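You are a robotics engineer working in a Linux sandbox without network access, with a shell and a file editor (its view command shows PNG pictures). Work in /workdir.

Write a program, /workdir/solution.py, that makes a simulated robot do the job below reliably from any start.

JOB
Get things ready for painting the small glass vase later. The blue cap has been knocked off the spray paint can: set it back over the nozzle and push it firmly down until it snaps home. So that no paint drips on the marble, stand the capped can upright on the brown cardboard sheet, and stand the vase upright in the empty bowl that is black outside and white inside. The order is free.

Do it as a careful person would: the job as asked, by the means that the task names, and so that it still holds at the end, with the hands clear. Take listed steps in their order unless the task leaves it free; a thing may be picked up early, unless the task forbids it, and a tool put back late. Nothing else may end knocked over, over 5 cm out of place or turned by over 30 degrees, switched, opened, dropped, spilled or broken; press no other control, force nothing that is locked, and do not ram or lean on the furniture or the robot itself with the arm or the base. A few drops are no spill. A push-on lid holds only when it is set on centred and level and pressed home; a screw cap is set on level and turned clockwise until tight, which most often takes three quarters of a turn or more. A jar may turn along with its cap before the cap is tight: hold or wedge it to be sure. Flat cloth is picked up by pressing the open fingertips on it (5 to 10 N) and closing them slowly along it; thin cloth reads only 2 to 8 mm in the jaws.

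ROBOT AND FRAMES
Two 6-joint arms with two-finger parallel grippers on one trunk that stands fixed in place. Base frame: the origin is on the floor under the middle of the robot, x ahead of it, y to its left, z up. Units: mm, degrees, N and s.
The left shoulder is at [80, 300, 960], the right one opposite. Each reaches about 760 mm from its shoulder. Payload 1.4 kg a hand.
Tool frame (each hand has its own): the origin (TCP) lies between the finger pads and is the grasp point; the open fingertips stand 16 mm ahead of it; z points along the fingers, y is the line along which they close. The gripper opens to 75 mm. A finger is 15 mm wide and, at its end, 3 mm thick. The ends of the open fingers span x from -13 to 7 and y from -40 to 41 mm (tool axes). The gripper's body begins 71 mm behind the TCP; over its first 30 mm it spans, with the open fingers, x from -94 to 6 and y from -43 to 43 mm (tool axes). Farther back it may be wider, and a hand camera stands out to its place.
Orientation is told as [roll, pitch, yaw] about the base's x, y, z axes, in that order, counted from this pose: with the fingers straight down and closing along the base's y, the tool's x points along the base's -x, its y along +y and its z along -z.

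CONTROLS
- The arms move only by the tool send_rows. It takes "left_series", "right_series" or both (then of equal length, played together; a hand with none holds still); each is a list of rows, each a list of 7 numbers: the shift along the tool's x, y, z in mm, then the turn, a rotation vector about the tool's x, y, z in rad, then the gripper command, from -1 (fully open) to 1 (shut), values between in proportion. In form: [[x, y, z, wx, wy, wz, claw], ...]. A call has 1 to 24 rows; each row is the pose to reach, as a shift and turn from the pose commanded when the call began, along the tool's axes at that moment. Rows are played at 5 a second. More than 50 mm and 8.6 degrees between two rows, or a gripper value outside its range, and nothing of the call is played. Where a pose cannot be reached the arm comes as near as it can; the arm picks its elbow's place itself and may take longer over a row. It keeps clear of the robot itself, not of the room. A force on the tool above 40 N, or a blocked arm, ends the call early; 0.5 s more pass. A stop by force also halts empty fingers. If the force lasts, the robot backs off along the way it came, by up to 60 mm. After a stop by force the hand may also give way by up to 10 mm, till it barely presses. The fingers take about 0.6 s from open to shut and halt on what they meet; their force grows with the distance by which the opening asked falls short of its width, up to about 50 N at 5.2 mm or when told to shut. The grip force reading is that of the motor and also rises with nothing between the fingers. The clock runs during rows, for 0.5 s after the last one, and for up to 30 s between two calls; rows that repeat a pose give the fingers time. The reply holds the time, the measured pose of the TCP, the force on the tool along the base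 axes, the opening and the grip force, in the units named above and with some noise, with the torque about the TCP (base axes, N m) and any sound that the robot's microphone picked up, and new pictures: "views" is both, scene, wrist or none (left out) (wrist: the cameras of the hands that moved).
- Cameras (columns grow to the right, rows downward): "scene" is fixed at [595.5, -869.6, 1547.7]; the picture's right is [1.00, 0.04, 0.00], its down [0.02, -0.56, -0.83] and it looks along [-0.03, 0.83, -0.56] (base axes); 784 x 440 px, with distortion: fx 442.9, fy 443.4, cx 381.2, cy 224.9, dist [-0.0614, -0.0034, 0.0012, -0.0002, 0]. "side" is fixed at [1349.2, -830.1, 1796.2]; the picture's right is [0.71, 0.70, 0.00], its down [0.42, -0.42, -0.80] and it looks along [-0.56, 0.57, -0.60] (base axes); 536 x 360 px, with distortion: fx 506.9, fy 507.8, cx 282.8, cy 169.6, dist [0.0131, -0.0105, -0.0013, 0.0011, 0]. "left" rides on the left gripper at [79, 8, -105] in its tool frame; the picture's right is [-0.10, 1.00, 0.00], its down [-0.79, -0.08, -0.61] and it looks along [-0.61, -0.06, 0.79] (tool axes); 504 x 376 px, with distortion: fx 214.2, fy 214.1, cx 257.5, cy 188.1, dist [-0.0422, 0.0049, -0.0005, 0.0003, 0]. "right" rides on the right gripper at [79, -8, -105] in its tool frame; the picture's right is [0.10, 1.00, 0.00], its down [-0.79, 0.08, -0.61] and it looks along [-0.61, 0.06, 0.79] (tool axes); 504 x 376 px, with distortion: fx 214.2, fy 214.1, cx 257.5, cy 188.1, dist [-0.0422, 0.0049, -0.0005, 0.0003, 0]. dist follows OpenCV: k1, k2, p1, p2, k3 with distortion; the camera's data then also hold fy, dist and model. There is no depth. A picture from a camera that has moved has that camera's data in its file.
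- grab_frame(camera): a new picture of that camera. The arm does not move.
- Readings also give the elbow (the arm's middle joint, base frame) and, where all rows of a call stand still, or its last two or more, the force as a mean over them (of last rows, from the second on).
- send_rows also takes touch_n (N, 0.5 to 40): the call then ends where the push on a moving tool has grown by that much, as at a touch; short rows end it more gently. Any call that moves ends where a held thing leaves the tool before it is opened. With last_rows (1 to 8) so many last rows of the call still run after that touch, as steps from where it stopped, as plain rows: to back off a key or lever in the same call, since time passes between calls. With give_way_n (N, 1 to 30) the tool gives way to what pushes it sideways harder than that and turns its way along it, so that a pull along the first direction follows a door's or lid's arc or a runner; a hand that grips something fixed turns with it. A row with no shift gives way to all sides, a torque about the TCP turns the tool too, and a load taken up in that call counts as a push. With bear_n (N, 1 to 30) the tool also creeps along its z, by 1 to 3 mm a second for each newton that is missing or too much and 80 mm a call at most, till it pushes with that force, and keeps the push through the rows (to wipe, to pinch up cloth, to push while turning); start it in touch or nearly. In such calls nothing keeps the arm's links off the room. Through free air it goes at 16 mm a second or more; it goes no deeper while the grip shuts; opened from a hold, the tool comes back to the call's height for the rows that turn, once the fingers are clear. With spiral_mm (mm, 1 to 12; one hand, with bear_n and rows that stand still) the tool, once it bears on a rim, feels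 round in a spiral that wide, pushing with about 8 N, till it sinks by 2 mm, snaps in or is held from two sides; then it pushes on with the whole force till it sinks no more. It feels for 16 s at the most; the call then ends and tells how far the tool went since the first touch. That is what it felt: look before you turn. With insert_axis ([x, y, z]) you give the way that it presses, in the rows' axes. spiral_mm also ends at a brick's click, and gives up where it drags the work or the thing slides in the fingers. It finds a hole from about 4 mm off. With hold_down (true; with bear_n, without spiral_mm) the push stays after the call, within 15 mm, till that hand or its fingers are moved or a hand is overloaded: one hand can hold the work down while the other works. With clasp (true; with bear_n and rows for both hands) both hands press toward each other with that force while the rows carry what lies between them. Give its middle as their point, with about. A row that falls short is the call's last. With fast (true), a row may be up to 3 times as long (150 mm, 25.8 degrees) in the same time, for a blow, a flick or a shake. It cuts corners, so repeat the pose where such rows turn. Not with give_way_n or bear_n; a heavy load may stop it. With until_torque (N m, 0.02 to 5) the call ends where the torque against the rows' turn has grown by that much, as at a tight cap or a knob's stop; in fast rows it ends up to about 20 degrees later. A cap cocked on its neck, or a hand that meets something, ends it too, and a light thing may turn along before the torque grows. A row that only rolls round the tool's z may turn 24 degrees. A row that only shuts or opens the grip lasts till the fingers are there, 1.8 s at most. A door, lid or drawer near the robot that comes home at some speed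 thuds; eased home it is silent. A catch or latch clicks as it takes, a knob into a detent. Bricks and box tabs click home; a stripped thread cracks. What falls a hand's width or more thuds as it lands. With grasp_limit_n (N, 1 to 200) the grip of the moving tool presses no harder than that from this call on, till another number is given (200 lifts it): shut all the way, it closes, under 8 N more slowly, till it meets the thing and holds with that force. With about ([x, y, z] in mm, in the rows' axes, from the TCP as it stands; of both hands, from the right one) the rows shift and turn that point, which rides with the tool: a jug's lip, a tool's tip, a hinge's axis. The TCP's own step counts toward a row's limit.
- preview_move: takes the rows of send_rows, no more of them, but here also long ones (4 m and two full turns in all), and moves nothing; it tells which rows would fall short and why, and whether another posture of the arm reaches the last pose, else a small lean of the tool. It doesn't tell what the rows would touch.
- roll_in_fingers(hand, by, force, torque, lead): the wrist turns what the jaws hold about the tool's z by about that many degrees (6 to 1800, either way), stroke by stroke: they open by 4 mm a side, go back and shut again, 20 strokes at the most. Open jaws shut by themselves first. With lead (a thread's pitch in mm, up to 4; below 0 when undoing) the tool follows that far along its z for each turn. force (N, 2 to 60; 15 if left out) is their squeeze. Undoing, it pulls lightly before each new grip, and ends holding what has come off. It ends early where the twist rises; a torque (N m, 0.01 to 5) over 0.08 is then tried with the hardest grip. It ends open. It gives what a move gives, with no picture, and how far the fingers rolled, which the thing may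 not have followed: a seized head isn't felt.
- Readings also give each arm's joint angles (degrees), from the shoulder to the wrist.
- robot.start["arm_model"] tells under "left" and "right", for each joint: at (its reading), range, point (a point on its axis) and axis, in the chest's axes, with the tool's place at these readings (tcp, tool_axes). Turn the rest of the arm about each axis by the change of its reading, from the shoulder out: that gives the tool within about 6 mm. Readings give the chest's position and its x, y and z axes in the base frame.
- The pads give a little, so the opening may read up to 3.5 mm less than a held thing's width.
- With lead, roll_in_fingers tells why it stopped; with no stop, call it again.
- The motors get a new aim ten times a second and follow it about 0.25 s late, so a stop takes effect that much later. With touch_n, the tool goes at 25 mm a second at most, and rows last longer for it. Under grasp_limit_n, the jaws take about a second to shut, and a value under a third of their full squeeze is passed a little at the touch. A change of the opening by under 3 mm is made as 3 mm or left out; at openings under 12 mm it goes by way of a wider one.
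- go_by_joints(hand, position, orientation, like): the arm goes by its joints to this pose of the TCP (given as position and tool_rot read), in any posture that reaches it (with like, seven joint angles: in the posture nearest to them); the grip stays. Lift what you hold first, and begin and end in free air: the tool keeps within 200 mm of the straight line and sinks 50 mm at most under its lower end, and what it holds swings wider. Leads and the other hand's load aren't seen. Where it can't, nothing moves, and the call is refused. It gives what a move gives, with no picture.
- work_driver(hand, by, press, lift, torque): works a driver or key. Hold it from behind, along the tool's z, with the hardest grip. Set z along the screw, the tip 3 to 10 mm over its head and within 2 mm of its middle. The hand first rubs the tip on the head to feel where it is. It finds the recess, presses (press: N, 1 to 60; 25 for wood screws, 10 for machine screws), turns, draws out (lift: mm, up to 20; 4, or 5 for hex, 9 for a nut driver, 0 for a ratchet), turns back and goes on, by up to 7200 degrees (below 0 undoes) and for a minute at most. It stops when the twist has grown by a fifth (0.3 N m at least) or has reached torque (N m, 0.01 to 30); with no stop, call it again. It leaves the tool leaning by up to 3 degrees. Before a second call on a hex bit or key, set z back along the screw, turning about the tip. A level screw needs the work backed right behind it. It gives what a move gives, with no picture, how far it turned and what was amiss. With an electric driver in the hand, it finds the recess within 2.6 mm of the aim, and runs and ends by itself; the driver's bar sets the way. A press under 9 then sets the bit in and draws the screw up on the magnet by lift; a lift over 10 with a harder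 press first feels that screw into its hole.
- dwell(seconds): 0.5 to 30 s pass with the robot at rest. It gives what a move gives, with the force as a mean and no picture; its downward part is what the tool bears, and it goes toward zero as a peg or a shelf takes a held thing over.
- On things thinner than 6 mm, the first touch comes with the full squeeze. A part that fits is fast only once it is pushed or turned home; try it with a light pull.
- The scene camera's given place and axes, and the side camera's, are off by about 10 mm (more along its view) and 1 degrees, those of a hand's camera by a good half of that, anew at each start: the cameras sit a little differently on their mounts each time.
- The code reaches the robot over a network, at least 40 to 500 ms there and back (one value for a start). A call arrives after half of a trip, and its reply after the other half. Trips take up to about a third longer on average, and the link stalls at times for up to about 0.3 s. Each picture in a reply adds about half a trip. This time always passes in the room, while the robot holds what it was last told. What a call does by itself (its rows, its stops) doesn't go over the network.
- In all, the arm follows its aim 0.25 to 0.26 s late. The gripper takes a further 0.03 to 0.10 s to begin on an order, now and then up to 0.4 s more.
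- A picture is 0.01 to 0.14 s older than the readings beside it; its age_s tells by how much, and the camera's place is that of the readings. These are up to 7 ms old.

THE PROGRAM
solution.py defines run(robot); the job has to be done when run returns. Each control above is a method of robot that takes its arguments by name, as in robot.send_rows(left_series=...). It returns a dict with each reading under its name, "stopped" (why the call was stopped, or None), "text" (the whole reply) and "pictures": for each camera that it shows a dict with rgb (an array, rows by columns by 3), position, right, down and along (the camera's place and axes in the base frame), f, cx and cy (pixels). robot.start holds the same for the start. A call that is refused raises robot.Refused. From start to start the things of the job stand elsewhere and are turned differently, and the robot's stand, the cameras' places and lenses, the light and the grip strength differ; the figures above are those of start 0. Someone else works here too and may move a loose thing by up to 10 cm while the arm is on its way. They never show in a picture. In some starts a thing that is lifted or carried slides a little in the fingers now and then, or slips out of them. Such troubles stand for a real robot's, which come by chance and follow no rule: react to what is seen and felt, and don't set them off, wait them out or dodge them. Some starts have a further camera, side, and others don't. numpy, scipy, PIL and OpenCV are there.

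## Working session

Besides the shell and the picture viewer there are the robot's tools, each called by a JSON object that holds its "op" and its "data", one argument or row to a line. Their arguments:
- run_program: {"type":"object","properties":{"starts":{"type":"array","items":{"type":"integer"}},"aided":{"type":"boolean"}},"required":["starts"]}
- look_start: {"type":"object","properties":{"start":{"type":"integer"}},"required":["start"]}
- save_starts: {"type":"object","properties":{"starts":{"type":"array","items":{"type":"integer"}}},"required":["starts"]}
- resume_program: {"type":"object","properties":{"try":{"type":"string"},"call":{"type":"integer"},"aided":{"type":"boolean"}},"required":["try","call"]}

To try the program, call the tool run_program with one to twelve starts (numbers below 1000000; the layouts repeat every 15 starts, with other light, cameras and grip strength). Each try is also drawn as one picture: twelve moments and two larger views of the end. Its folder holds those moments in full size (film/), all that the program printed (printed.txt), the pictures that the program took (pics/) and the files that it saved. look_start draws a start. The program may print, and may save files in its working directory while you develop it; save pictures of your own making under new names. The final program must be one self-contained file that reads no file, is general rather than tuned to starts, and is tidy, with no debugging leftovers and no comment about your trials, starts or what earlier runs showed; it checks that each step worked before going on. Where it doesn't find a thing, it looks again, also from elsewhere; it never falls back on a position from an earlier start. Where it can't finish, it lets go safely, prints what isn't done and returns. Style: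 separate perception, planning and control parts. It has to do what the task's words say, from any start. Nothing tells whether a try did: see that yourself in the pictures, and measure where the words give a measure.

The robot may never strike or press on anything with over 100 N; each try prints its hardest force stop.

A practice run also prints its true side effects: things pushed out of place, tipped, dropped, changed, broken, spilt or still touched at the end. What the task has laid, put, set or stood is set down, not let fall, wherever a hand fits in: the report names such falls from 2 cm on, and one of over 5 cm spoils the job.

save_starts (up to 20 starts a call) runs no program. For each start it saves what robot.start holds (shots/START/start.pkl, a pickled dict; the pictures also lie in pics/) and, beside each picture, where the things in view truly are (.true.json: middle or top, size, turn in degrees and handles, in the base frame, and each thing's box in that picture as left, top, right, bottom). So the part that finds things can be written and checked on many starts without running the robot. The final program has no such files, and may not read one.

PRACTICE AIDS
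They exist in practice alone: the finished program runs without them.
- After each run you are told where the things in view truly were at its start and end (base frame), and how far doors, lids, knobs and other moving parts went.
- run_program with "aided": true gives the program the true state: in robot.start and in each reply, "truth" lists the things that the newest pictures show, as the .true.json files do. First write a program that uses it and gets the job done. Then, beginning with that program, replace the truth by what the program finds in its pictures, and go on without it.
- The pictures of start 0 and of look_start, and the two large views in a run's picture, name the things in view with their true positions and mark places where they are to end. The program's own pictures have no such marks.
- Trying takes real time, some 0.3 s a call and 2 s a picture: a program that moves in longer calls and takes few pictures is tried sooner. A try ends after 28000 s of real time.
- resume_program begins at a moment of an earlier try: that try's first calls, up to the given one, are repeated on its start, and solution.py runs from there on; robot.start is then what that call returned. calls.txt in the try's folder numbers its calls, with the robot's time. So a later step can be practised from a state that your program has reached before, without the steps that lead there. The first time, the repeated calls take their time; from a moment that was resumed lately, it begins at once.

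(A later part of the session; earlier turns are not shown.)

```bash
cd /workdir/dev; cat p0_head.py p2_cal.py p2_scene.py
```

```text
"""Cap the spray can, stand it on the cardboard sheet and stand the glass vase in the bowl.

The parts, in order: geometry, perception, planning, control and the job itself.
Units are mm, degrees, N and s; places are in the robot's base frame.
"""
from collections import namedtuple
from functools import cached_property, partial
from itertools import product

import cv2
import numpy as np
from scipy.ndimage import gaussian_filter1d
from scipy.optimize import least_squares
from scipy.spatial.transform import Rotation

# ======================================================================================
# Geometry
# ======================================================================================

HANDS = ("left", "right")
UP = np.array([0.0, 0.0, 1.0])
FINGERS_DOWN = np.diag([-1.0, 1.0, -1.0])
MIRROR = np.diag([1.0, -1.0, 1.0])

Pose = namedtuple("Pose", "p R")


def unit(v):
    return v / (np.linalg.norm(v, axis=-1, keepdims=True) + 1e-12)


def turn(rotation_vector):
    return Rotation.from_rotvec(rotation_vector).as_matrix()


def turn_of(matrix):
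    return Rotation.from_matrix(matrix).as_rotvec()


def euler(axes, angles):
    return Rotation.from_euler(axes, angles, degrees=True).as_matrix()


def heading(azimuth):
    return np.array([np.cos(np.radians(azimuth)), np.sin(np.radians(azimuth)), 0.0])


def leaning(angles, spacing):
    """Directions at each of the angles from the vertical, all round and about `spacing` degrees apart."""
    return np.array([np.cos(angle) * UP + np.sin(angle) * heading(azimuth) for angle in np.radians(angles)
                     for azimuth in np.linspace(0, 360, 1 + int(360 * np.sin(angle) / spacing), endpoint=False)])


def tool_axes(azimuth, pitch, roll=0):
    """The fingers raised from straight down by `pitch` towards `azimuth`; without roll the jaws are level."""
    return euler("ZYZ", [azimuth, -pitch, -roll]) @ FINGERS_DOWN


def righting(axis):
    """The smallest turn that makes `axis` point up."""
    w = np.cross(axis, UP)
    return turn(unit(w) * np.arctan2(np.linalg.norm(w, axis=-1, keepdims=True), axis[..., 2:]))


def axes_along(axis):
    """Axes whose z is `axis`, for one direction or a stack of them."""
    return np.swapaxes(righting(axis), -1, -2)


def lean(pose):
    return np.degrees(np.arccos(np.clip(pose.R[2, 2], -1, 1)))


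def is_fallen(pose):
    return lean(pose) > 15


def gap(a, b):
    """Distance as seen from above."""
    return np.hypot(a[0] - b[0], a[1] - b[1])


def compose(outer, inner):
    return Pose(outer.p + outer.R @ inner.p, outer.R @ inner.R)


def relative(frame, pose):
    return Pose((pose.p - frame.p) @ frame.R, frame.R.T @ pose.R)


def between(a, b, share):
    return Pose(a.p + share * (b.p - a.p), turn(share * turn_of(b.R @ a.R.T)) @ a.R)


def shifted(pose, by):
    return Pose(pose.p + by, pose.R)


def angle_between(a, b):
    return np.degrees(np.linalg.norm(turn_of(a.R.T @ b.R)))


def standing(x, y, z):
    return Pose(np.array([x, y, z], float), np.eye(3))


def on_axis(pose, height):
    return pose.p + height * pose.R[..., 2]


def upright(pose, height):
    """The upright pose that shares the point at `height` on its z axis with `pose`."""
    return standing(*(on_axis(pose, height) - height * UP))


def azimuth_of(direction):
    return np.degrees(np.arctan2(direction[1], direction[0]))


def box(*spans):
    """A grid of points; each span is (first, last, count)."""
    return np.stack(np.meshgrid(*(np.linspace(*span) for span in spans)), -1).reshape(-1, len(spans))


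class Linkage:
    """One arm's kinematics; the left arm is the mirror image of the right."""

    BASE = np.array([60.0, -300.0, 960.0])
    SHOULDER, UPPER_ARM, FOREARM, WRIST, FOREARM_BEND = 20.0, 264.0, 252.3, 74.0, 13.76
    TCP = np.array([43.9, 0.0, 166.2])
    LOW = np.array([-90.0, -55.0, 30.0, -88.0, 2.0, -118.0])  # the elbow stays well bent
    HIGH = np.array([90.0, 118.0, 160.0, 88.0, 178.0, 118.0])
    ELBOW_RESERVE = np.array([0, 0, 10, 0, 0, 0])
    STIFFNESS = np.array([80.0, 80.0, 80.0, 10.0, 10.0, 10.0])  # N m per rad

    def __init__(self, hand):
        self.flip = MIRROR if hand == "left" else np.eye(3)
        self.base = self.flip @ self.BASE

    def forward(self, q):
        upper, fore = np.radians([q[1], q[1] + q[2] - self.FOREARM_BEND])
        reach = self.SHOULDER + self.UPPER_ARM * np.sin(upper) + self.FOREARM * np.sin(fore)
        rise = self.UPPER_ARM * np.cos(upper) + self.FOREARM * np.cos(fore)
        wrist = euler("ZY", [q[0], q[1] + q[2] + q[3] - 180])
        R = wrist @ euler("XZ", [90 - q[4], -q[5]]) @ FINGERS_DOWN
        p = self.BASE + reach * heading(q[0]) + rise * UP - self.WRIST * wrist[:, 2] + R @ self.TCP
        return Pose(self.flip @ p, self.flip @ R @ self.flip)

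    def inverse(self, pose, least_elbow=FOREARM_BEND):
        """Joint angles for a pose; beyond the arm's length, those for a nearer one at the same height."""
        R = self.flip @ pose.R @ self.flip
        centre = self.flip @ pose.p - R @ self.TCP - self.BASE
        yaw = np.degrees(np.arctan2(centre[1], centre[0]))
        in_plane = euler("z", -yaw) @ R @ FINGERS_DOWN
        pitch, swing, roll = Rotation.from_matrix(in_plane).as_euler("YXZ", degrees=True)
        x = np.hypot(*centre[:2]) - self.SHOULDER + self.WRIST * np.sin(np.radians(pitch))
        z = centre[2] + self.WRIST * np.cos(np.radians(pitch))
        a, b = self.UPPER_ARM, self.FOREARM
        longest_squared = a * a + b * b + 2 * a * b * np.cos(np.radians(least_elbow - self.FOREARM_BEND))
        x = min(x, np.sqrt(max(0, longest_squared - z * z)))
        bend = np.arccos(np.clip((x * x + z * z - a * a - b * b) / (2 * a * b), -1, 1))
        shoulder = np.degrees(np.arctan2(x, z) - np.arctan2(b * np.sin(bend), a + b * np.cos(bend)))
        elbow = np.degrees(bend) + self.FOREARM_BEND
        return np.array([yaw, shoulder, elbow, pitch + 180 - shoulder - elbow, 90 - swing, -roll])

    def slack(self, q):
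        """Degrees left to the nearest end of a joint's range; negative beyond it."""
        return min((q - self.LOW).min(), (self.HIGH - q).min())

    def limited(self, q):
        """The nearest angles that the joints can take."""
        return np.clip(q, self.LOW + 0.7 - self.ELBOW_RESERVE, self.HIGH - 0.7)

    def give(self, q, point, force):
        """Degrees by which the soft joints yield to `force` on `point` (tool frame)."""
        places = [pose.p + pose.R @ point for pose in map(self.forward, q + 0.01 * np.eye(7, 6))]
        levers = (np.array(places[:6]) - places[6]) / np.radians(0.01) / 1000
        return np.degrees(levers @ force / self.STIFFNESS)

    def true_pose(self, read, error):
        """Where the tool is, given its reading and the arm's error (6 joint offsets, 3 shifts)."""
        return shifted(self.forward(self.inverse(read) + error[:6]), error[6:])

    def joints_for(self, pose, error):
        """What the joints read when the tool truly is at `pose`."""
        return self.inverse(shifted(pose, -error[6:]), self.LOW[2] - 6) - error[:6]


LINKAGE = {hand: Linkage(hand) for hand in HANDS}


# ======================================================================================
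# Perception: the scene as a whole
# ======================================================================================

Sighting = namedtuple("Sighting", "view thing fit")
Calibration = namedtuple("Calibration", "errors level places")

LANDMARKS = (CAN, CAP, BOWL)
ARM_DOUBT = np.array([0.6, 0.6, 0.6, 2.5, 2.5, 2.5, 12, 5, 4])  # joints (degrees), base (mm)
FIXED_DOUBT = np.array([10, 10, 10, 1, 1, 1.0])  # a fixed camera's place (mm) and axes (degrees)


def camera_pose(view, errors, mounts):
    """The true pose of the camera that took a view, given the errors of arms and fixed cameras."""
    error = errors[view.camera]
    if view.camera in HANDS:
        return compose(LINKAGE[view.camera].true_pose(view.read, error), mounts[view.camera])
    return Pose(view.stated.p + error[:3], turn(np.radians(error[3:])) @ view.stated.R)


def agreeing(sightings):
    """Of the sightings of one thing, the best supported group that puts it in about one place."""
    groups = [[b for b in sightings if gap(a.fit.pose.p, b.fit.pose.p) < 70] for a in sightings]
    return max(groups, key=lambda group: sum(s.fit.support ** 3 for s in group), default=[])


def calibrate(sightings, cameras, mounts):
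    """Find the errors of arms and cameras that make all views agree on where the landmarks stand."""
    doubts = [ARM_DOUBT if camera in HANDS else FIXED_DOUBT for camera in cameras]
    cuts = np.cumsum([len(d) for d in doubts] + [1])
    groups = {thing: agreeing([s for s in sightings if s.thing is thing]) for thing in LANDMARKS}
    things = [thing for thing in groups if groups[thing]]
    kept = [s for thing in things for s in groups[thing]]
    first = np.r_[np.zeros(cuts[-2]), COUNTER_HEIGHT,
                  np.ravel([np.median([s.fit.pose.p[:2] for s in groups[t]], axis=0) for t in things])]
    doubt = np.concatenate(doubts + [[5], np.full(2 * len(things), 300)])

    def unpack(x):
        *errors, (level,), places = np.split(x, cuts)
        return Calibration(dict(zip(cameras, errors)), level,
                           {t: np.r_[xy, level] for t, xy in zip(things, places.reshape(-1, 2))})

    def misses(x):
        errors, _, places = unpack(x)
        poses = {id(s.view): s.view for s in kept}
        poses = {key: camera_pose(view, errors, mounts) for key, view in poses.items()}
        return [((view.project(fit.points + places[thing], poses[id(view)]) - fit.pixels)
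                 * fit.normals).sum(-1) for view, thing, fit in kept]

    def residuals(x):
        return np.concatenate([m * 7 / np.sqrt(len(m)) for m in misses(x)] + [(x - first) / doubt])

    x = first
    while kept:
        x = least_squares(residuals, x, loss="soft_l1", x_scale=doubt.clip(0, 10), ftol=1e-4).x
        spread = [np.sqrt((m ** 2).mean()) for m in misses(x)]
        if max(spread) < 1.2:
            break
        del kept[int(np.argmax(spread))]
    return unpack(x), kept


class Scene:
    """What is known of the room: the errors of arms and cameras, and where the things stand."""

    AREA = (330, -600), (880, 450)

    def __init__(self, link):
        self.link = link
        self.fixed = [camera for camera in link.readings["pictures"] if camera not in HANDS]
        self.errors = {camera: np.zeros(9 if camera in HANDS else 6) for camera in (*HANDS, *self.fixed)}
        self.mounts, self.poses, self.level = {}, {}, COUNTER_HEIGHT
        self.stands = []  # places at which things have stood on the counter

    def view(self, camera):
        view = self.link.view(camera)
        view.pose = camera_pose(view, self.errors, self.mounts)
        if camera in HANDS:
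            view.gripper = gripper_mask(view, camera, self.mounts[camera], self.link.opening(camera))
        return view

    def learn_mount(self, hand):
        """Find how a hand's camera sits; tells whether the fingers showed well enough."""
        view = self.link.view(hand)
        mount = find_mount(view, hand, self.link.opening(hand))
        self.mounts[hand] = mount or relative(view.read, view.stated)
        return mount is not None

    def calibrate(self, views):
        sightings = [Sighting(view, thing, fit) for view in views for thing in LANDMARKS
                     if (fit := find_coloured(view, thing, *self.AREA, COUNTER_HEIGHT,
                                              5 if view.camera in HANDS else 1.5))]
        (errors, self.level, places), _ = calibrate(sightings, list(self.errors), self.mounts)
        self.errors.update(errors)
        self.poses = {thing: standing(*place) for thing, place in places.items()}
        self.stands = list(places.values())
        for view in views:
            view.pose = camera_pose(view, self.errors, self.mounts)

    def search(self, thing, views, area=AREA):
        """Look for a thing all over an area of the counter; tells whether it was found."""
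        if thing is SHEET:
            pose = find_sheet(views, *area, self.level)
        elif thing is VASE:
            pose, score = find_glass(views, VASE.fine, self.open_places(*area, self.level), self.can_rest)
            pose = pose if score > 0.25 else None
        else:
            group = agreeing([Sighting(view, thing, fit) for view in views
                              if (fit := find_coloured(view, thing, *area, self.level, 1))
                              and self.room(fit.pose.p, thing) > thing.radius / 2])
            pose = standing(*np.median([s.fit.pose.p for s in group], axis=0)) if len(group) > 1 else None
        self.poses.pop(thing, None)
        if pose:
            self.poses[thing] = pose
            self.stands += [pose.p] * (not is_fallen(pose))
        return pose is not None

    def sight(self, thing, view, within=130):
        """Where one picture shows a thing, near its last place, or None."""
        last = self.poses[thing]
        area = last.p[:2] - within, last.p[:2] + within, last.p[2]
        if thing is SHEET:
            return find_sheet([view], *area)
        if thing is VASE and is_fallen(last):
            pose, score = refine_glass([view], VASE.fine, last, VASE.height / 2, 8, 5)
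            return pose if score > 0.25 else None
        if thing is VASE:
            pose, score = match_glass(view, last, (10, 10, 4))
            rival, better = find_glass([view], VASE.fine, self.open_places(*area))
            return pose if score > 0.3 and (better < score + 0.07 or gap(rival.p, pose.p) < 15) else None
        fit = find_coloured(view, thing, *area, 0.7)
        return fit and upright(fit.pose, thing.height / 2)

    def spot(self, thing, view, within=130):
        """Find a thing again near its last place; gives how far it has moved, or None."""
        last, pose = self.poses[thing], self.sight(thing, view, within)
        self.poses[thing] = pose or last
        return pose and gap(pose.p, last.p)

    def others(self, *things):
        """The things that stand up from the counter, apart from the named ones, with their poses."""
        return {thing: pose for thing, pose in self.poses.items() if thing not in (SHEET, *things)}

    def room(self, places, thing):
        """How far it is from places on the counter to the nearest of the other things."""
        column = places[..., None, :] + np.outer((10, 35, 60), UP)
        return np.min([other.distance(pose, column).min(-1) for other, pose in self.others(thing).items()]
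                      + [np.full(places.shape[:-1], np.inf)], axis=0)

    def ground(self):
        """Two corners of an area that surely is counter, as things have stood all round it."""
        return np.min(self.stands, axis=0)[:2] - (25, 0), np.max(self.stands, axis=0)[:2] + (0, 50)

    def open_places(self, low, high, level):
        """The places in an area at which the vase could be."""
        places = lattice(low, high, 5, [level])
        return places[self.room(places, VASE) > 18]

    def can_rest(self, poses):
        """Which of a stack of poses the fallen vase could keep: flat and free, or with its neck against something."""
        free = np.full(len(poses.p), np.inf)
        for (other, pose), (height, radius) in product(self.others(VASE).items(), VASE_PROFILE[3:]):
            free = np.minimum(free, other.distance(pose, on_axis(poses, height)) - radius)
        return (free > -15) & ((poses.R[:, 2, 2] < 0) | (free < 12))

    def in_hand(self, thing, view, expected, height):
        """The pose of a thing that is held at `height`, or None if the picture does not show it."""
        if thing is VASE:
            pose, score = match_glass(view, expected, (4, 1, 6), LIP_HEIGHT, range(-32, 33, 4))
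            slid = abs(pose.p[2] - expected.p[2]) > 5 or angle_between(pose, expected) > 5
            return None if score < 0.4 else pose if slid else expected
        shapes = [thing.fine]
        if thing is CAP:
            shapes.append(Pinched(CAP.fine, (self.link.opening(view.camera) + 0.8) / (2 * CAP.radius - 2)))
        fits = [fit_pose(view, shape, expected, 8, 5, height * UP, (5, 4, 3, 2, 1.5, 1, 0.7, 0.7),
                         start=shifted(expected, -slid * UP)) for shape in shapes for slid in (0, 8, 16)]
        best = max(filter(None, fits), key=lambda fit: fit.support, default=None)
        return best.pose if best and best.support > 0.5 else None

    def cap_on_can(self, view):
        """Look for the cap on top of the can; tells whether it sits there about level and centred."""
        self.poses.pop(CAP, None)
        if self.spot(CAN, view, 40) is None:
            return False
        seat = shifted(self.poses[CAN], CAP_SEAT * UP)
        fits = [fit_pose(view, CAP.fine, seat, 8, 10, 23 * UP, (5, 4, 3, 2, 1.5, 1, 0.7, 0.7),
                         start=shifted(seat, rise * UP)) for rise in (0, 10)]
        best = max(filter(None, fits), key=lambda fit: fit.support, default=None)
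        if not best or best.support < 0.6:
            return False
        self.poses[CAP] = upright(best.pose, 23)
        return np.linalg.norm(best.pose.p - seat.p) < 8 and lean(best.pose) < 10

    def join_cap(self):
        self.poses.pop(CAP)
        self.poses[CAPPED] = self.poses.pop(CAN)

    def part_cap(self):
        self.poses[CAN] = self.poses.pop(CAPPED)
        self.poses[CAP] = shifted(self.poses[CAN], CAP_SEAT * UP)

    def vase_in_bowl(self, views):
        """Whether the views show the vase standing upright in the bowl."""
        floor = self.poses[BOWL].p + BOWL_FLOOR * UP
        places = lattice(floor[:2] - 25, floor[:2] + 25, 5, floor[2:])
        pose, score = find_glass(views, vase_edges(3, foot=False), places)
        if score > 0.25:
            self.poses[VASE] = pose
        return score > 0.25
```

```bash
cd /workdir/dev; cat p1_see.py
```

```text
# ======================================================================================
# Perception: pictures, shapes, and fitting the one to the other
# ======================================================================================

BLUE, BRIGHT, DARK, BROWN, ANY = range(5)  # what lies on the inner side of an edge
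COLOUR_MIX = np.array([[-3, 0, 3], [1, 1, 1], [-1, -1, -1], [2.5, 2, -3], [0, 0, 0]]) / 3


def sample(image, uv):
    """Interpolated values of an image at an array of pixel positions."""
    flat = uv.reshape(-1, 2).astype(np.float32)
    padded = np.concatenate([flat, np.zeros((-len(flat) % 1024 + 1024, 2), np.float32)])
    values = cv2.remap(image, padded.reshape(-1, 1024, 2), None, cv2.INTER_LINEAR,
                       borderMode=cv2.BORDER_REPLICATE)
    return values.reshape(len(padded), -1)[:len(flat)].reshape(uv.shape[:-1] + image.shape[2:])


class View:
    """A picture with its lens and the pose of its camera (axes: right, down, along)."""

    def __init__(self, camera, picture, read=None):
        self.camera = camera
        self.rgb = np.asarray(picture["rgb"], np.float32)
        self.size = np.array(self.rgb.shape[1::-1])
        self.focal = np.array([picture["f"], picture.get("fy", picture["f"])])
        self.centre = np.array([picture["cx"], picture["cy"]])
        self.lens = np.array(picture.get("dist", np.zeros(5)), float)
        axes = np.array([picture["right"], picture["down"], picture["along"]], float).T
        self.stated = Pose(np.array(picture["position"], float), turn(turn_of(axes)))
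        self.pose = self.stated
        self.read = read  # a hand camera's tool pose, as the arm read it
        self.gripper = None  # inverse depth of the hand's own gripper in its picture

    def project(self, points, pose=None):
        eye, axes = pose or self.pose
        local = (points - eye) @ axes
        depth = np.maximum(local[..., 2], 1e-3)
        x, y = np.clip(local[..., 0] / depth, -2, 2), np.clip(local[..., 1] / depth, -2, 2)
        k1, k2, p1, p2, k3 = self.lens
        r2 = x * x + y * y
        radial = 1 + r2 * (k1 + r2 * (k2 + r2 * k3))
        bent = [x * radial + 2 * p1 * x * y + p2 * (r2 + 2 * x * x),
                y * radial + 2 * p2 * x * y + p1 * (r2 + 2 * y * y)]
        return np.stack(bent, -1) * self.focal + self.centre

    def shows(self, points, uv):
        """Which points are inside the picture and not behind the hand's own gripper."""
        inside = ((uv > 3) & (uv < self.size - 4)).all(-1)
        if self.gripper is None:
            return inside
        return inside & ((points - self.pose.p) @ self.pose.R[:, 2] * sample(self.gripper, uv) < 1)

    def pixels_per_mm(self, point):
        return self.focal[0] / max((point - self.pose.p) @ self.pose.R[:, 2], 80.0)

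    @cached_property
    def colours(self):
        """For each colour an image that steps by about 1 at its edges, and where it shows."""
        r, g, b = np.moveaxis(cv2.GaussianBlur(self.rgb, (0, 0), 0.8), -1, 0)
        cool = (b - r) / (b + r + 20)
        pale = np.minimum(np.minimum(r, g), b)
        brown = (np.clip((-cool - 0.03) / 0.08, 0, 1) * np.clip((cool + 0.36) / 0.06, 0, 1)
                 * np.clip((g - 65) / 25, 0, 1) * (g > 0.7 * r))
        return {BLUE: (cool / 0.2, cool > 0.13),
                BRIGHT: (np.log(pale + 15) / 0.6, (pale > 70) & (abs(cool) < 0.16)),
                BROWN: (brown, brown > 0.5)}

    def grain(self, blur):
        """The direction of lines at each pixel, as cosine and sine of twice their normal's angle."""
        smooth = cv2.GaussianBlur(self.rgb, (0, 0), 0.6)
        gx, gy = (cv2.Scharr(smooth, -1, *order) / 32 for order in ((1, 0), (0, 1)))
        xx, yy, xy = (cv2.GaussianBlur(v.mean(-1), (0, 0), 0.7) for v in (gx * gx, gy * gy, gx * gy))
        direction = np.stack([xx - yy, 2 * xy], -1) / (xx + yy + 6)[..., None]
        return cv2.GaussianBlur(direction, (0, 0), blur)


class Lathe:
    """The edges that a round thing shows: side outlines, and circles about its z axis."""

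    SIDE, CORNER, PAINT, RIM = range(4)

    def __init__(self, spacing):
        self.spacing, self.rows = spacing, []

    def side(self, z0, r0, z1, r1, colour):
        slope = np.arctan2(r0 - r1, z1 - z0)
        count = max(1, round(np.hypot(z1 - z0, r1 - r0) / self.spacing))
        for t in (np.arange(count) + 0.5) / count:
            for sign in (-1, 1):
                self.rows.append((self.SIDE, z0 + t * (z1 - z0), r0 + t * (r1 - r0), sign,
                                  slope, slope, slope, colour))
        return self

    def circle(self, kind, z, r, outward, colour, below=0.0, above=0.0):
        """`outward`, `below` and `above`: slopes of the edge's outer side and of the walls there."""
        count = round(2 * np.pi * r / self.spacing)
        for angle in (np.arange(count) + 0.5) / count * 2 * np.pi:
            self.rows.append((kind, z, r, angle, below, above, outward, colour))
        return self

    def body(self, profile, colour, foot=True, top=True):
        """The outline of a profile of (height, radius) pairs, with or without its two ends."""
        z, r = np.array(profile, float).T
        slopes = np.arctan2(-np.diff(r), np.diff(z))
        slopes = np.r_[-np.pi / 2 if foot else slopes[0], slopes, np.pi / 2 if top else slopes[-1]]
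        for i, (below, above) in enumerate(zip(slopes, slopes[1:])):
            if above > below:
                self.circle(self.CORNER, z[i], r[i], (below + above) / 2, colour, below, above)
            if i:
                self.side(z[i - 1], r[i - 1], z[i], r[i], colour)
        return self

    def band(self, z0, z1, r, colour):
        self.circle(self.PAINT, z0, r, -np.pi / 2, colour).circle(self.PAINT, z1, r, np.pi / 2, colour)
        return self.side(z0 + 1, r, z1 - 1, r, colour)

    @cached_property
    def columns(self):
        return np.array(self.rows).T

    @cached_property
    def colour(self):
        return self.columns[7].astype(int)

    def outline(self, eye):
        """Points, tangents, outward directions and visibility of the edges, for one or many eyes."""
        kind, z, r, angle, below, above, outward, _ = self.columns
        distance, height = np.hypot(eye[..., :1], eye[..., 1:2]) + 1e-6, eye[..., 2:] - z
        is_side = kind == self.SIDE
        grazing = (r - np.tan(below * is_side) * height) / distance
        angle = np.where(is_side, angle * np.arccos(np.clip(grazing, -1, 1)), angle)
        across, length = distance * np.cos(angle) - r, np.hypot(distance, height)
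        lower, upper = ((np.cos(s) * across + np.sin(s) * height) / length for s in (below, above))
        seen = np.select([is_side, kind == self.CORNER, kind == self.PAINT],
                         [abs(grazing) < 1, lower * upper < 0, lower > 0.12], True)
        angle = angle + np.arctan2(eye[..., 1:2], eye[..., :1])
        radial = np.stack([np.cos(angle), np.sin(angle), np.zeros_like(angle)], -1)
        upward = UP * np.cos(below)[:, None] - radial * np.sin(below)[:, None]
        return (radial * r[:, None] + UP * z[:, None],
                np.where(is_side[:, None], upward, np.cross(UP, radial)),
                radial * np.cos(outward)[:, None] + UP * np.sin(outward)[:, None], seen)


class Bellied(Lathe):
    """A round thing whose belly hides the edges that lie behind it."""

    def outline(self, eye):
        points, tangents, outward, seen = super().outline(eye)
        ray, to_belly = unit(points - eye[..., None, :]), BELLY_HEIGHT * UP - points
        along = (to_belly * ray).sum(-1)
        return points, tangents, outward, seen & ((along > 0) | ((to_belly ** 2).sum(-1) - along ** 2 > 30 ** 2))


class Pinched:
    """The edges of a shape that is pressed narrower along its y axis."""

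    def __init__(self, shape, share):
        self.shape, self.scale, self.colour = shape, np.array([1, share, 1]), shape.colour

    def outline(self, eye):
        points, tangents, outward, seen = self.shape.outline(eye / self.scale)
        return points * self.scale, tangents * self.scale, outward / self.scale, seen


class Ball:
    """The outline of a ball about the origin."""

    def __init__(self, radius, count, colour):
        self.radius, self.colour = radius, np.full(count, colour)
        self.angles = np.arange(count)[:, None] * 2 * np.pi / count

    def outline(self, eye):
        eye = eye[..., None, :]
        toward, level = unit(eye), unit(np.cross(UP, eye))
        ring = level * np.cos(self.angles) + np.cross(toward, level) * np.sin(self.angles)
        near = np.minimum(self.radius / np.linalg.norm(eye, axis=-1, keepdims=True), 1)
        outward = near * toward + np.sqrt(1 - near ** 2) * ring
        return self.radius * outward, np.cross(toward, ring), outward, np.ones(outward.shape[:-1], bool)


class Wire:
    """The edges of a thing whose outline is a fixed set of lines, with its outside to their right."""

    def __init__(self, lines, eye, colour, spacing):
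        points, tangents = [], []
        for line in map(np.array, lines):
            for a, b in zip(line, line[1:]):
                count = max(1, int(np.linalg.norm(b - a) / spacing))
                points += [a + (b - a) * (k + 0.5) / count for k in range(count)]
                tangents += [b - a] * count
        self.points, self.tangents = np.array(points), np.array(tangents)
        self.outward = np.cross(self.points - eye, self.tangents)
        self.colour = np.full(len(points), colour)

    def outline(self, eye):
        return self.points, self.tangents, self.outward, np.ones(len(self.points), bool)


class Thing:
    """A thing of the job: its bulk as (height, radius) pairs, its colour, and its edges, coarse and fine.

    `anchors` are heights at which it shows that colour.
    """

    def __init__(self, name, profile, colour, anchors, coarse, fine):
        self.name, self.colour, self.anchors, self.coarse, self.fine = name, colour, anchors, coarse, fine
        self.profile = np.array(profile, float).T
        self.height, self.radius = self.profile.max(1)

    def distance(self, pose, points):
        """How far points lie outside the thing when it is at a pose; negative inside."""
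        x, y, z = np.moveaxis((points - pose.p) @ pose.R, -1, 0)
        out = np.array([np.hypot(x, y) - np.interp(z, *self.profile), np.maximum(z - self.height, -z)])
        return np.hypot(*out.clip(0)) + out.max(0).clip(max=0)


CAN_RADIUS, CAN_BANDS = 32.87, ((7.9, 25.0), (128.5, 148.1))
CAP_SEAT = 155.5  # height of the cap's edge on the can
BOWL_FLOOR = 8.0
CAP_PROFILE = ((0, 33.75), (42.5, 32.55), (46.2, 30.4))
VASE_PROFILE = ((0, 21), (10, 31.5), (33, 34.7), (58, 26), (78, 13.9), (105, 14.8), (116, 18.9))
BELLY, BELLY_HEIGHT = Ball(35.5, 24, ANY), 33.0  # the belly's middle is that high however the vase rests
LIP_HEIGHT = 114.0
LYING = 100  # the lean of the vase on its side
BOWL_RIM = (68.0, 73.9)
SHEET_SIZE = np.array([360.0, 300.0, 3.5])
COUNTER_HEIGHT = 910.0


def can_edges(spacing, label=False):
    shape = Lathe(spacing)
    for band in CAN_BANDS:
        shape.band(*band, CAN_RADIUS, BLUE)
    if label:
        shape.side(CAN_BANDS[0][1] + 3, CAN_RADIUS, CAN_BANDS[1][0] - 3, CAN_RADIUS, ANY)
    return shape


def capped_edges(spacing, label=False):
    profile = np.array(CAP_PROFILE) + (CAP_SEAT, 0)
    shape = can_edges(spacing, label).circle(Lathe.PAINT, *profile[0], -np.pi / 2, BLUE)
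    return shape.body(profile, BLUE, foot=False)


def vase_edges(spacing, foot=True):
    shape = Bellied(spacing).body(VASE_PROFILE[0 if foot else 2:], ANY, foot, top=False)
    return shape.circle(Lathe.RIM, *VASE_PROFILE[-1], 0, ANY)


def sheet_edges(spacing):
    corners = np.array([(1, 1), (-1, 1), (-1, -1), (1, -1), (1, 1)]) * SHEET_SIZE[:2] / 2
    return Wire([np.c_[corners, np.full(5, SHEET_SIZE[2])]], 1e4 * UP, BROWN, spacing)


def finger_lines(hand, opening):
    """The outline of the fingers and of the slide in front of them, in the tool frame."""
    finger = [(-37.3, 1.2, -22.8), (-5.5, -0.2, 13), (7.3, 0.5, 15.2), (7.3, 2.9, 12.1), (7.3, 7.2, -13.3)]
    shift = np.array([0, opening / 2, 0])
    plain = (np.array(finger + [(7.3, 24.9, -55.3), (7.3, 25.1, -63), (-18.5, 25.1, -63)]) + shift) @ MIRROR
    sliding = np.array(finger + [(6.9, 23.2, -51.1), (5.2, 24.5, -71)])[::-1] + shift
    slide = np.array([(7.4, -3, -65.1), (7.4, -25, -65.1)]) + shift
    lines = [plain, sliding, slide]
    return lines if hand == "left" else [line[::-1] @ MIRROR for line in lines]


CAN = Thing("can", ((0, 33), (192, 33)), BLUE, (16, 138), can_edges(8), can_edges(2, label=True))
CAP = Thing("cap", CAP_PROFILE, BLUE, (23,), *(Lathe(s).body(CAP_PROFILE, BLUE) for s in (7, 2)))
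CAPPED = Thing("capped can", ((0, 34), (201.7, 34)), BLUE, (16, 138, 180),
               capped_edges(8), capped_edges(2, label=True))
BOWL = Thing("bowl", ((0, 55), (30, 70), (68, 75)), BRIGHT, (68,),
             *(Lathe(s).circle(Lathe.RIM, *BOWL_RIM, 0, BRIGHT) for s in (12, 4)))
VASE = Thing("vase", VASE_PROFILE, ANY, (), vase_edges(6), vase_edges(3))
SHEET = Thing("sheet", ((0, 180), (4, 180)), BROWN, (), sheet_edges(25), sheet_edges(8))

Fit = namedtuple("Fit", "pose support points pixels normals weights")


def edge_normals(view, points, tangents, outward):
    """Unit normals, in the picture, of edges given in space; they point away from the thing."""
    normal = np.cross(points - view.pose.p, tangents)
    normal = normal * np.sign((normal * outward).sum(-1, keepdims=True))
    return unit(normal @ view.pose.R[:, :2])


def nearest_edges(view, uv, normals, colour, scatter):
    """How far along each normal the likeliest edge lies, and how strong it is."""
    span = 2.5 * scatter + 2
    steps = np.arange(-span, span + 0.01, 0.5)
    line, sideways = uv[:, None] + steps[:, None] * normals[:, None], normals[:, None, ::-1] * [1, -1]
    profile = sum(sample(view.rgb, line + k * sideways) for k in (-0.7, 0, 0.7)) / 3
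    drop = -2 * gaussian_filter1d(profile, 1.4, axis=1, order=1, mode="nearest")
    drop = np.where((colour == ANY)[:, None], np.sqrt((drop ** 2).mean(-1)),
                    (drop * COLOUR_MIX[colour][:, None]).sum(-1))
    before, here, after = drop[:, :-2], drop[:, 1:-1], drop[:, 2:]
    merit = here * ((here > before) & (here >= after) & (here > 0))
    merit *= np.exp(-0.5 * (steps[1:-1] / (1.5 * scatter)) ** 2)
    pick = np.arange(len(uv)), merit.argmax(1)
    bend = np.minimum(before[pick] - 2 * here[pick] + after[pick], -1e-6)
    offset = steps[1:-1][pick[1]] + np.clip(0.25 * (before[pick] - after[pick]) / bend, -0.5, 0.5)
    return offset, np.where(merit[pick] > 0, here[pick], 0)


def fit_pose(view, shape, guess, shift, tilt, pivot=np.zeros(3), scatters=(3, 2, 1.5, 1, 0.7, 0.7),
             start=None):
    """Move a shape till its edges lie on the picture's.

    `shift` (mm) and `tilt` (degrees, about `pivot`) tell how well `guess` is known. The support of
    the result is the share of the edges in view that were found.
    """
    prior = np.diag(np.r_[np.broadcast_to(shift, 3), np.radians(np.broadcast_to(tilt, 3))] ** -2.0)
    p, R = start or guess
    for scatter in scatters:
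        local, tangents, outward, seen = shape.outline((view.pose.p - p) @ R)
        points = local @ R.T + p
        uv = view.project(points)
        shown = seen & view.shows(points, uv)
        if shown.sum() < max(10, 0.3 * seen.sum()):
            return None
        points, uv = points[shown], uv[shown]
        normals = edge_normals(view, points, tangents[shown] @ R.T, outward[shown] @ R.T)
        offset, strength = nearest_edges(view, uv, normals, shape.colour[shown], scatter)
        centre = p + R @ pivot
        by_shift = np.stack([((view.project(points + 0.1 * e) - uv) * normals).sum(-1) / 0.1
                             for e in np.eye(3)], -1)
        jacobian = np.c_[by_shift, np.cross(points - centre, by_shift)]
        strayed = np.r_[centre - guess.p - guess.R @ pivot, turn_of(R @ guess.R.T)]
        miss = offset
        for _ in range(3):
            weights = strength ** 2 / (strength ** 2 + 36) / (1 + (miss / scatter) ** 2) ** 2
            weighted = jacobian.T * weights / max(scatter, 1) ** 2
            step = np.linalg.solve(weighted @ jacobian + prior, weighted @ offset - prior @ strayed)
            miss = offset - jacobian @ step
        R = turn(step[3:]) @ R
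        p = centre + step[:3] - R @ pivot
    found = (abs(miss) < 1) & (strength > 4)
    return Fit(Pose(p, R), found.mean(), local[shown][found],
               (uv + offset[:, None] * normals)[found], normals[found], weights[found])


def outline_scores(view, shape, places, step, axes=np.eye(3)):
    """How well the picture shows a shape's outline at each place: about 0 for not, up to 1."""
    colour = shape.colour[0]
    blur = max(0.5, 0.5 * step * view.pixels_per_mm(places.mean(0)))
    image = view.grain(blur) if colour == ANY else view.colours[colour][0]
    axes = np.broadcast_to(axes, (len(places), 3, 3))
    scores = []
    for chunk in np.array_split(np.arange(len(places)), 1 + len(places) // 1500):
        origin, inverse = places[chunk, None], np.swapaxes(axes[chunk], 1, 2)
        local, tangents, outward, seen = shape.outline(((view.pose.p - origin) @ axes[chunk])[:, 0])
        points = local @ inverse + origin
        uv = view.project(points)
        normals = edge_normals(view, points, tangents @ inverse, outward @ inverse)
        if colour == ANY:
            nx, ny = np.moveaxis(normals, -1, 0)
            match = (sample(image, uv) * np.stack([nx * nx - ny * ny, 2 * nx * ny], -1)).sum(-1)
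        else:
            across = (1.2 + blur) * normals
            match = np.clip(sample(image, uv - across) - sample(image, uv + across), -1, 1)
        shown = seen & view.shows(points, uv)
        scores.append((match * shown).sum(-1) / np.maximum(shown.sum(-1), 0.7 * seen.sum(-1) + 1))
    return np.concatenate(scores)


def lattice(low, high, step, heights):
    """Places `step` apart between two corners (x, y), at each of the heights."""
    xs, ys = (np.arange(a, b + step / 2, step) for a, b in zip(low, high))
    return np.stack(np.meshgrid(xs, ys, heights, indexing="ij"), -1).reshape(-1, 3)


def peaks(places, scores, count, apart):
    """Indices of the best places, no two of them closer than `apart`."""
    scores, best = scores.copy(), []
    while len(best) < count and scores.max() > 0:
        best.append(scores.argmax())
        scores[np.linalg.norm(places - places[best[-1]], axis=1) < apart] = 0
    return best


def find_coloured(view, thing, low, high, level, doubt):
    """The best fit of an upright can, cap or bowl in an area, or None.

    `doubt` is how many degrees the camera's pose may be off.
    """
    middle = np.r_[(np.array(low) + high) / 2, level]
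    slack = np.radians(doubt) * np.linalg.norm(middle - view.pose.p)
    heights = level + np.linspace(-1, 1, 1 + 2 * int(slack / 12 + 0.3))[::-1] * slack * (slack > 8.4)
    step = np.clip(2.5 / view.pixels_per_mm(middle), 4, 7)
    places = lattice(low, high, step, heights)
    mask = view.colours[thing.colour][1].astype(np.float32)
    front = unit((view.pose.p - places) * [1, 1, 0]) * thing.radius * (thing is not BOWL)
    places = places[np.any([sample(mask, view.project(places + front + z * UP)) > 0.5
                            for z in thing.anchors], axis=0)]
    if not len(places):
        return None
    scores = outline_scores(view, thing.coarse, places, step)
    fits = [fit_pose(view, thing.fine, standing(*places[i]), (15, 15, 2 + slack / 2), 0.3 + doubt / 2,
                     pivot=UP * thing.height / 2)
            for i in peaks(places, scores, 4, 15) if scores[i] > 0.4]
    best = max(filter(None, fits), key=lambda fit: fit.support, default=None)
    return best if best and best.support > 0.55 else None


def glass_scores(views, shape, places, step, axes=np.eye(3)):
    return sum(outline_scores(view, shape, places, step, axes) for view in views) / len(views)


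def refine_glass(views, shape, guess, pivot, doubt, turn_doubt):
    """The pose near a guess at which the views best show the resting vase, and its score.

    The point at height `pivot` is known within `doubt` mm, a fallen vase's direction within `turn_doubt` degrees.
    """
    axis, fallen = guess.R[:, 2], is_fallen(guess)
    aside = unit(np.cross(UP, axis))
    propped = fallen and lean(guess) < LYING - 5
    spread = np.array([doubt, doubt, 4 * fallen, np.radians(turn_doubt) * fallen, np.radians(turn_doubt) * propped])
    steps = box(*[(-1, 1, 3) if width else (0, 0, 1) for width in spread]) * (1, 1, 1, 0.02, 0.02)
    strayed = np.zeros(5)
    for step in (4, 4, 3, 2, 2, 1, 1):
        trials = strayed + step * steps
        axes = axes_along(unit(axis + trials[:, 3:] @ [aside, np.cross(axis, aside)]))
        places = on_axis(guess, pivot) + trials[:, :3] - pivot * axes[..., 2]
        scores = glass_scores(views, shape, places, step, axes)
        best = np.argmax(scores - 0.02 * ((trials / (spread + 1e-9)) ** 2).sum(-1))
        strayed = trials[best]
    return Pose(places[best], axes[best]), scores[best]


def find_glass(views, shape, places, can_rest=None):
    """The vase's likeliest pose with its belly over one of the places, and its score.

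    It is taken to stand, unless `can_rest` is given to tell which of a stack of fallen poses it could keep.
    """
    bellies = places + BELLY_HEIGHT * UP
    bellies = bellies[peaks(bellies, glass_scores(views, BELLY, bellies, 6), 8, 20) or [0]]
    options = []
    for leans, handicap in (((0,), 0), ((LYING,), 0.02), ((35, 50, 65, 80), 0.04))[:3 if can_rest else 1]:
        turns = axes_along(leaning(leans, 12))
        axes, middles = np.tile(turns, (len(bellies), 1, 1)), np.repeat(bellies, len(turns), 0)
        feet = middles - BELLY_HEIGHT * axes[..., 2]
        if handicap:
            kept = can_rest(Pose(feet, axes))
            feet, axes, middles = feet[kept], axes[kept], middles[kept]
        if len(feet):
            scores = glass_scores(views, VASE.coarse, feet, 6, axes)
            for i in peaks(middles + 30 * axes[..., 2], scores, 3, 20) or [0]:
                pose, score = refine_glass(views, shape, Pose(feet[i], axes[i]), BELLY_HEIGHT, 15, 12)
                options.append((score - handicap, pose, score))
    return max(options, key=lambda option: option[0])[1:]


def match_glass(view, expected, doubts, pivot=0, tilts=(0,)):
    """The likeliest pose of the vase near an expected one, and its score.

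    `doubts` (mm) are along the line of sight, across it and upward. It may also have swung by one
    of the `tilts`, to or from the camera, about the point at height `pivot`.
    """
    ahead = unit((expected.p - view.pose.p) * [1, 1, 0])
    aside = np.cross(UP, ahead)
    shares = box((-1.6, 1.6, 13), (-1.6, 1.6, 1 + 2 * round(1.6 * doubts[1])), (-1.6, 1.6, 9))
    options = []
    for tilt in tilts:
        axes = turn(np.radians(tilt) * aside) @ expected.R
        places = expected.p + pivot * (expected.R - axes)[:, 2] + shares * doubts @ np.array([ahead, aside, UP])
        scores = outline_scores(view, VASE.fine, places, 1, axes)
        odds = scores - 0.03 * ((shares ** 2).sum(-1) + min(4, (tilt / 6) ** 2))
        best = odds.argmax()
        options.append((odds[best], Pose(places[best], axes), scores[best]))
    return max(options, key=lambda option: option[0])[1:]


def find_sheet(views, low, high, level):
    """The cardboard's pose, with its x axis along the long side, or None."""
    places = lattice(low, high, 10, [level])
    inner = lattice((-100, -100), (100, 100), 50, [0])
    share = [sample(view.colours[BROWN][0], view.project(places[:, None] + inner)).mean(-1)
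             for view in views]
    places = places[np.max(share, axis=0) > 0.7]
    if not len(places):
        return None
    turns = [euler("z", angle) for angle in range(0, 180, 4)]
    scores = np.array([sum(outline_scores(view, SHEET.coarse, places, 10, axes) for view in views)
                       for axes in turns])
    which, where = np.unravel_index(scores.argmax(), scores.shape)
    guess = Pose(places[where], turns[which])
    fits = [fit_pose(view, SHEET.fine, guess, (10, 10, 2), (0.4, 0.4, 3)) for view in views]
    best = max(filter(None, fits), key=lambda fit: len(fit.points), default=None)
    return best.pose if best and best.support > 0.4 else None


def find_mount(view, hand, opening):
    """A hand camera's true pose in the tool frame, from the fingers in its picture, or None."""
    stated = view.pose = relative(view.read, view.stated)
    fingers = Wire(finger_lines(hand, opening), stated.p, DARK, 2.5)
    fits = [fit_pose(view, fingers, standing(0, 0, 0), 10, 0.6, stated.p, (12, 8, 6, 4, 3, 2, 1.5, 1, 1),
                     start=standing(*(depth * stated.R[:, 2]))) for depth in (-12, 0, 12)]
    best = max(filter(None, fits), key=lambda fit: fit.support, default=None)
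    return relative(best.pose, stated) if best and best.support > 0.75 else None


def gripper_mask(view, hand, mount, opening):
    """For each pixel of a hand's picture, the inverse of the depth beyond which its gripper hides things."""
    mask = np.zeros(view.rgb.shape[:2], np.float32)
    body = np.array([(7, -45, -65), (7, 45, -65), (7, 45, -100), (-90, 45, -100), (-90, -45, -100),
                     (7, -45, -100)], float)
    for part, depth in zip(finger_lines(hand, opening)[:2] + [body], (150, 150, 70)):
        corners = np.round(view.project(part, mount)).astype(np.int32)
        cv2.fillConvexPoly(mask, cv2.convexHull(corners), 1 / depth)
    return cv2.dilate(mask, np.ones((5, 5), np.uint8))
```

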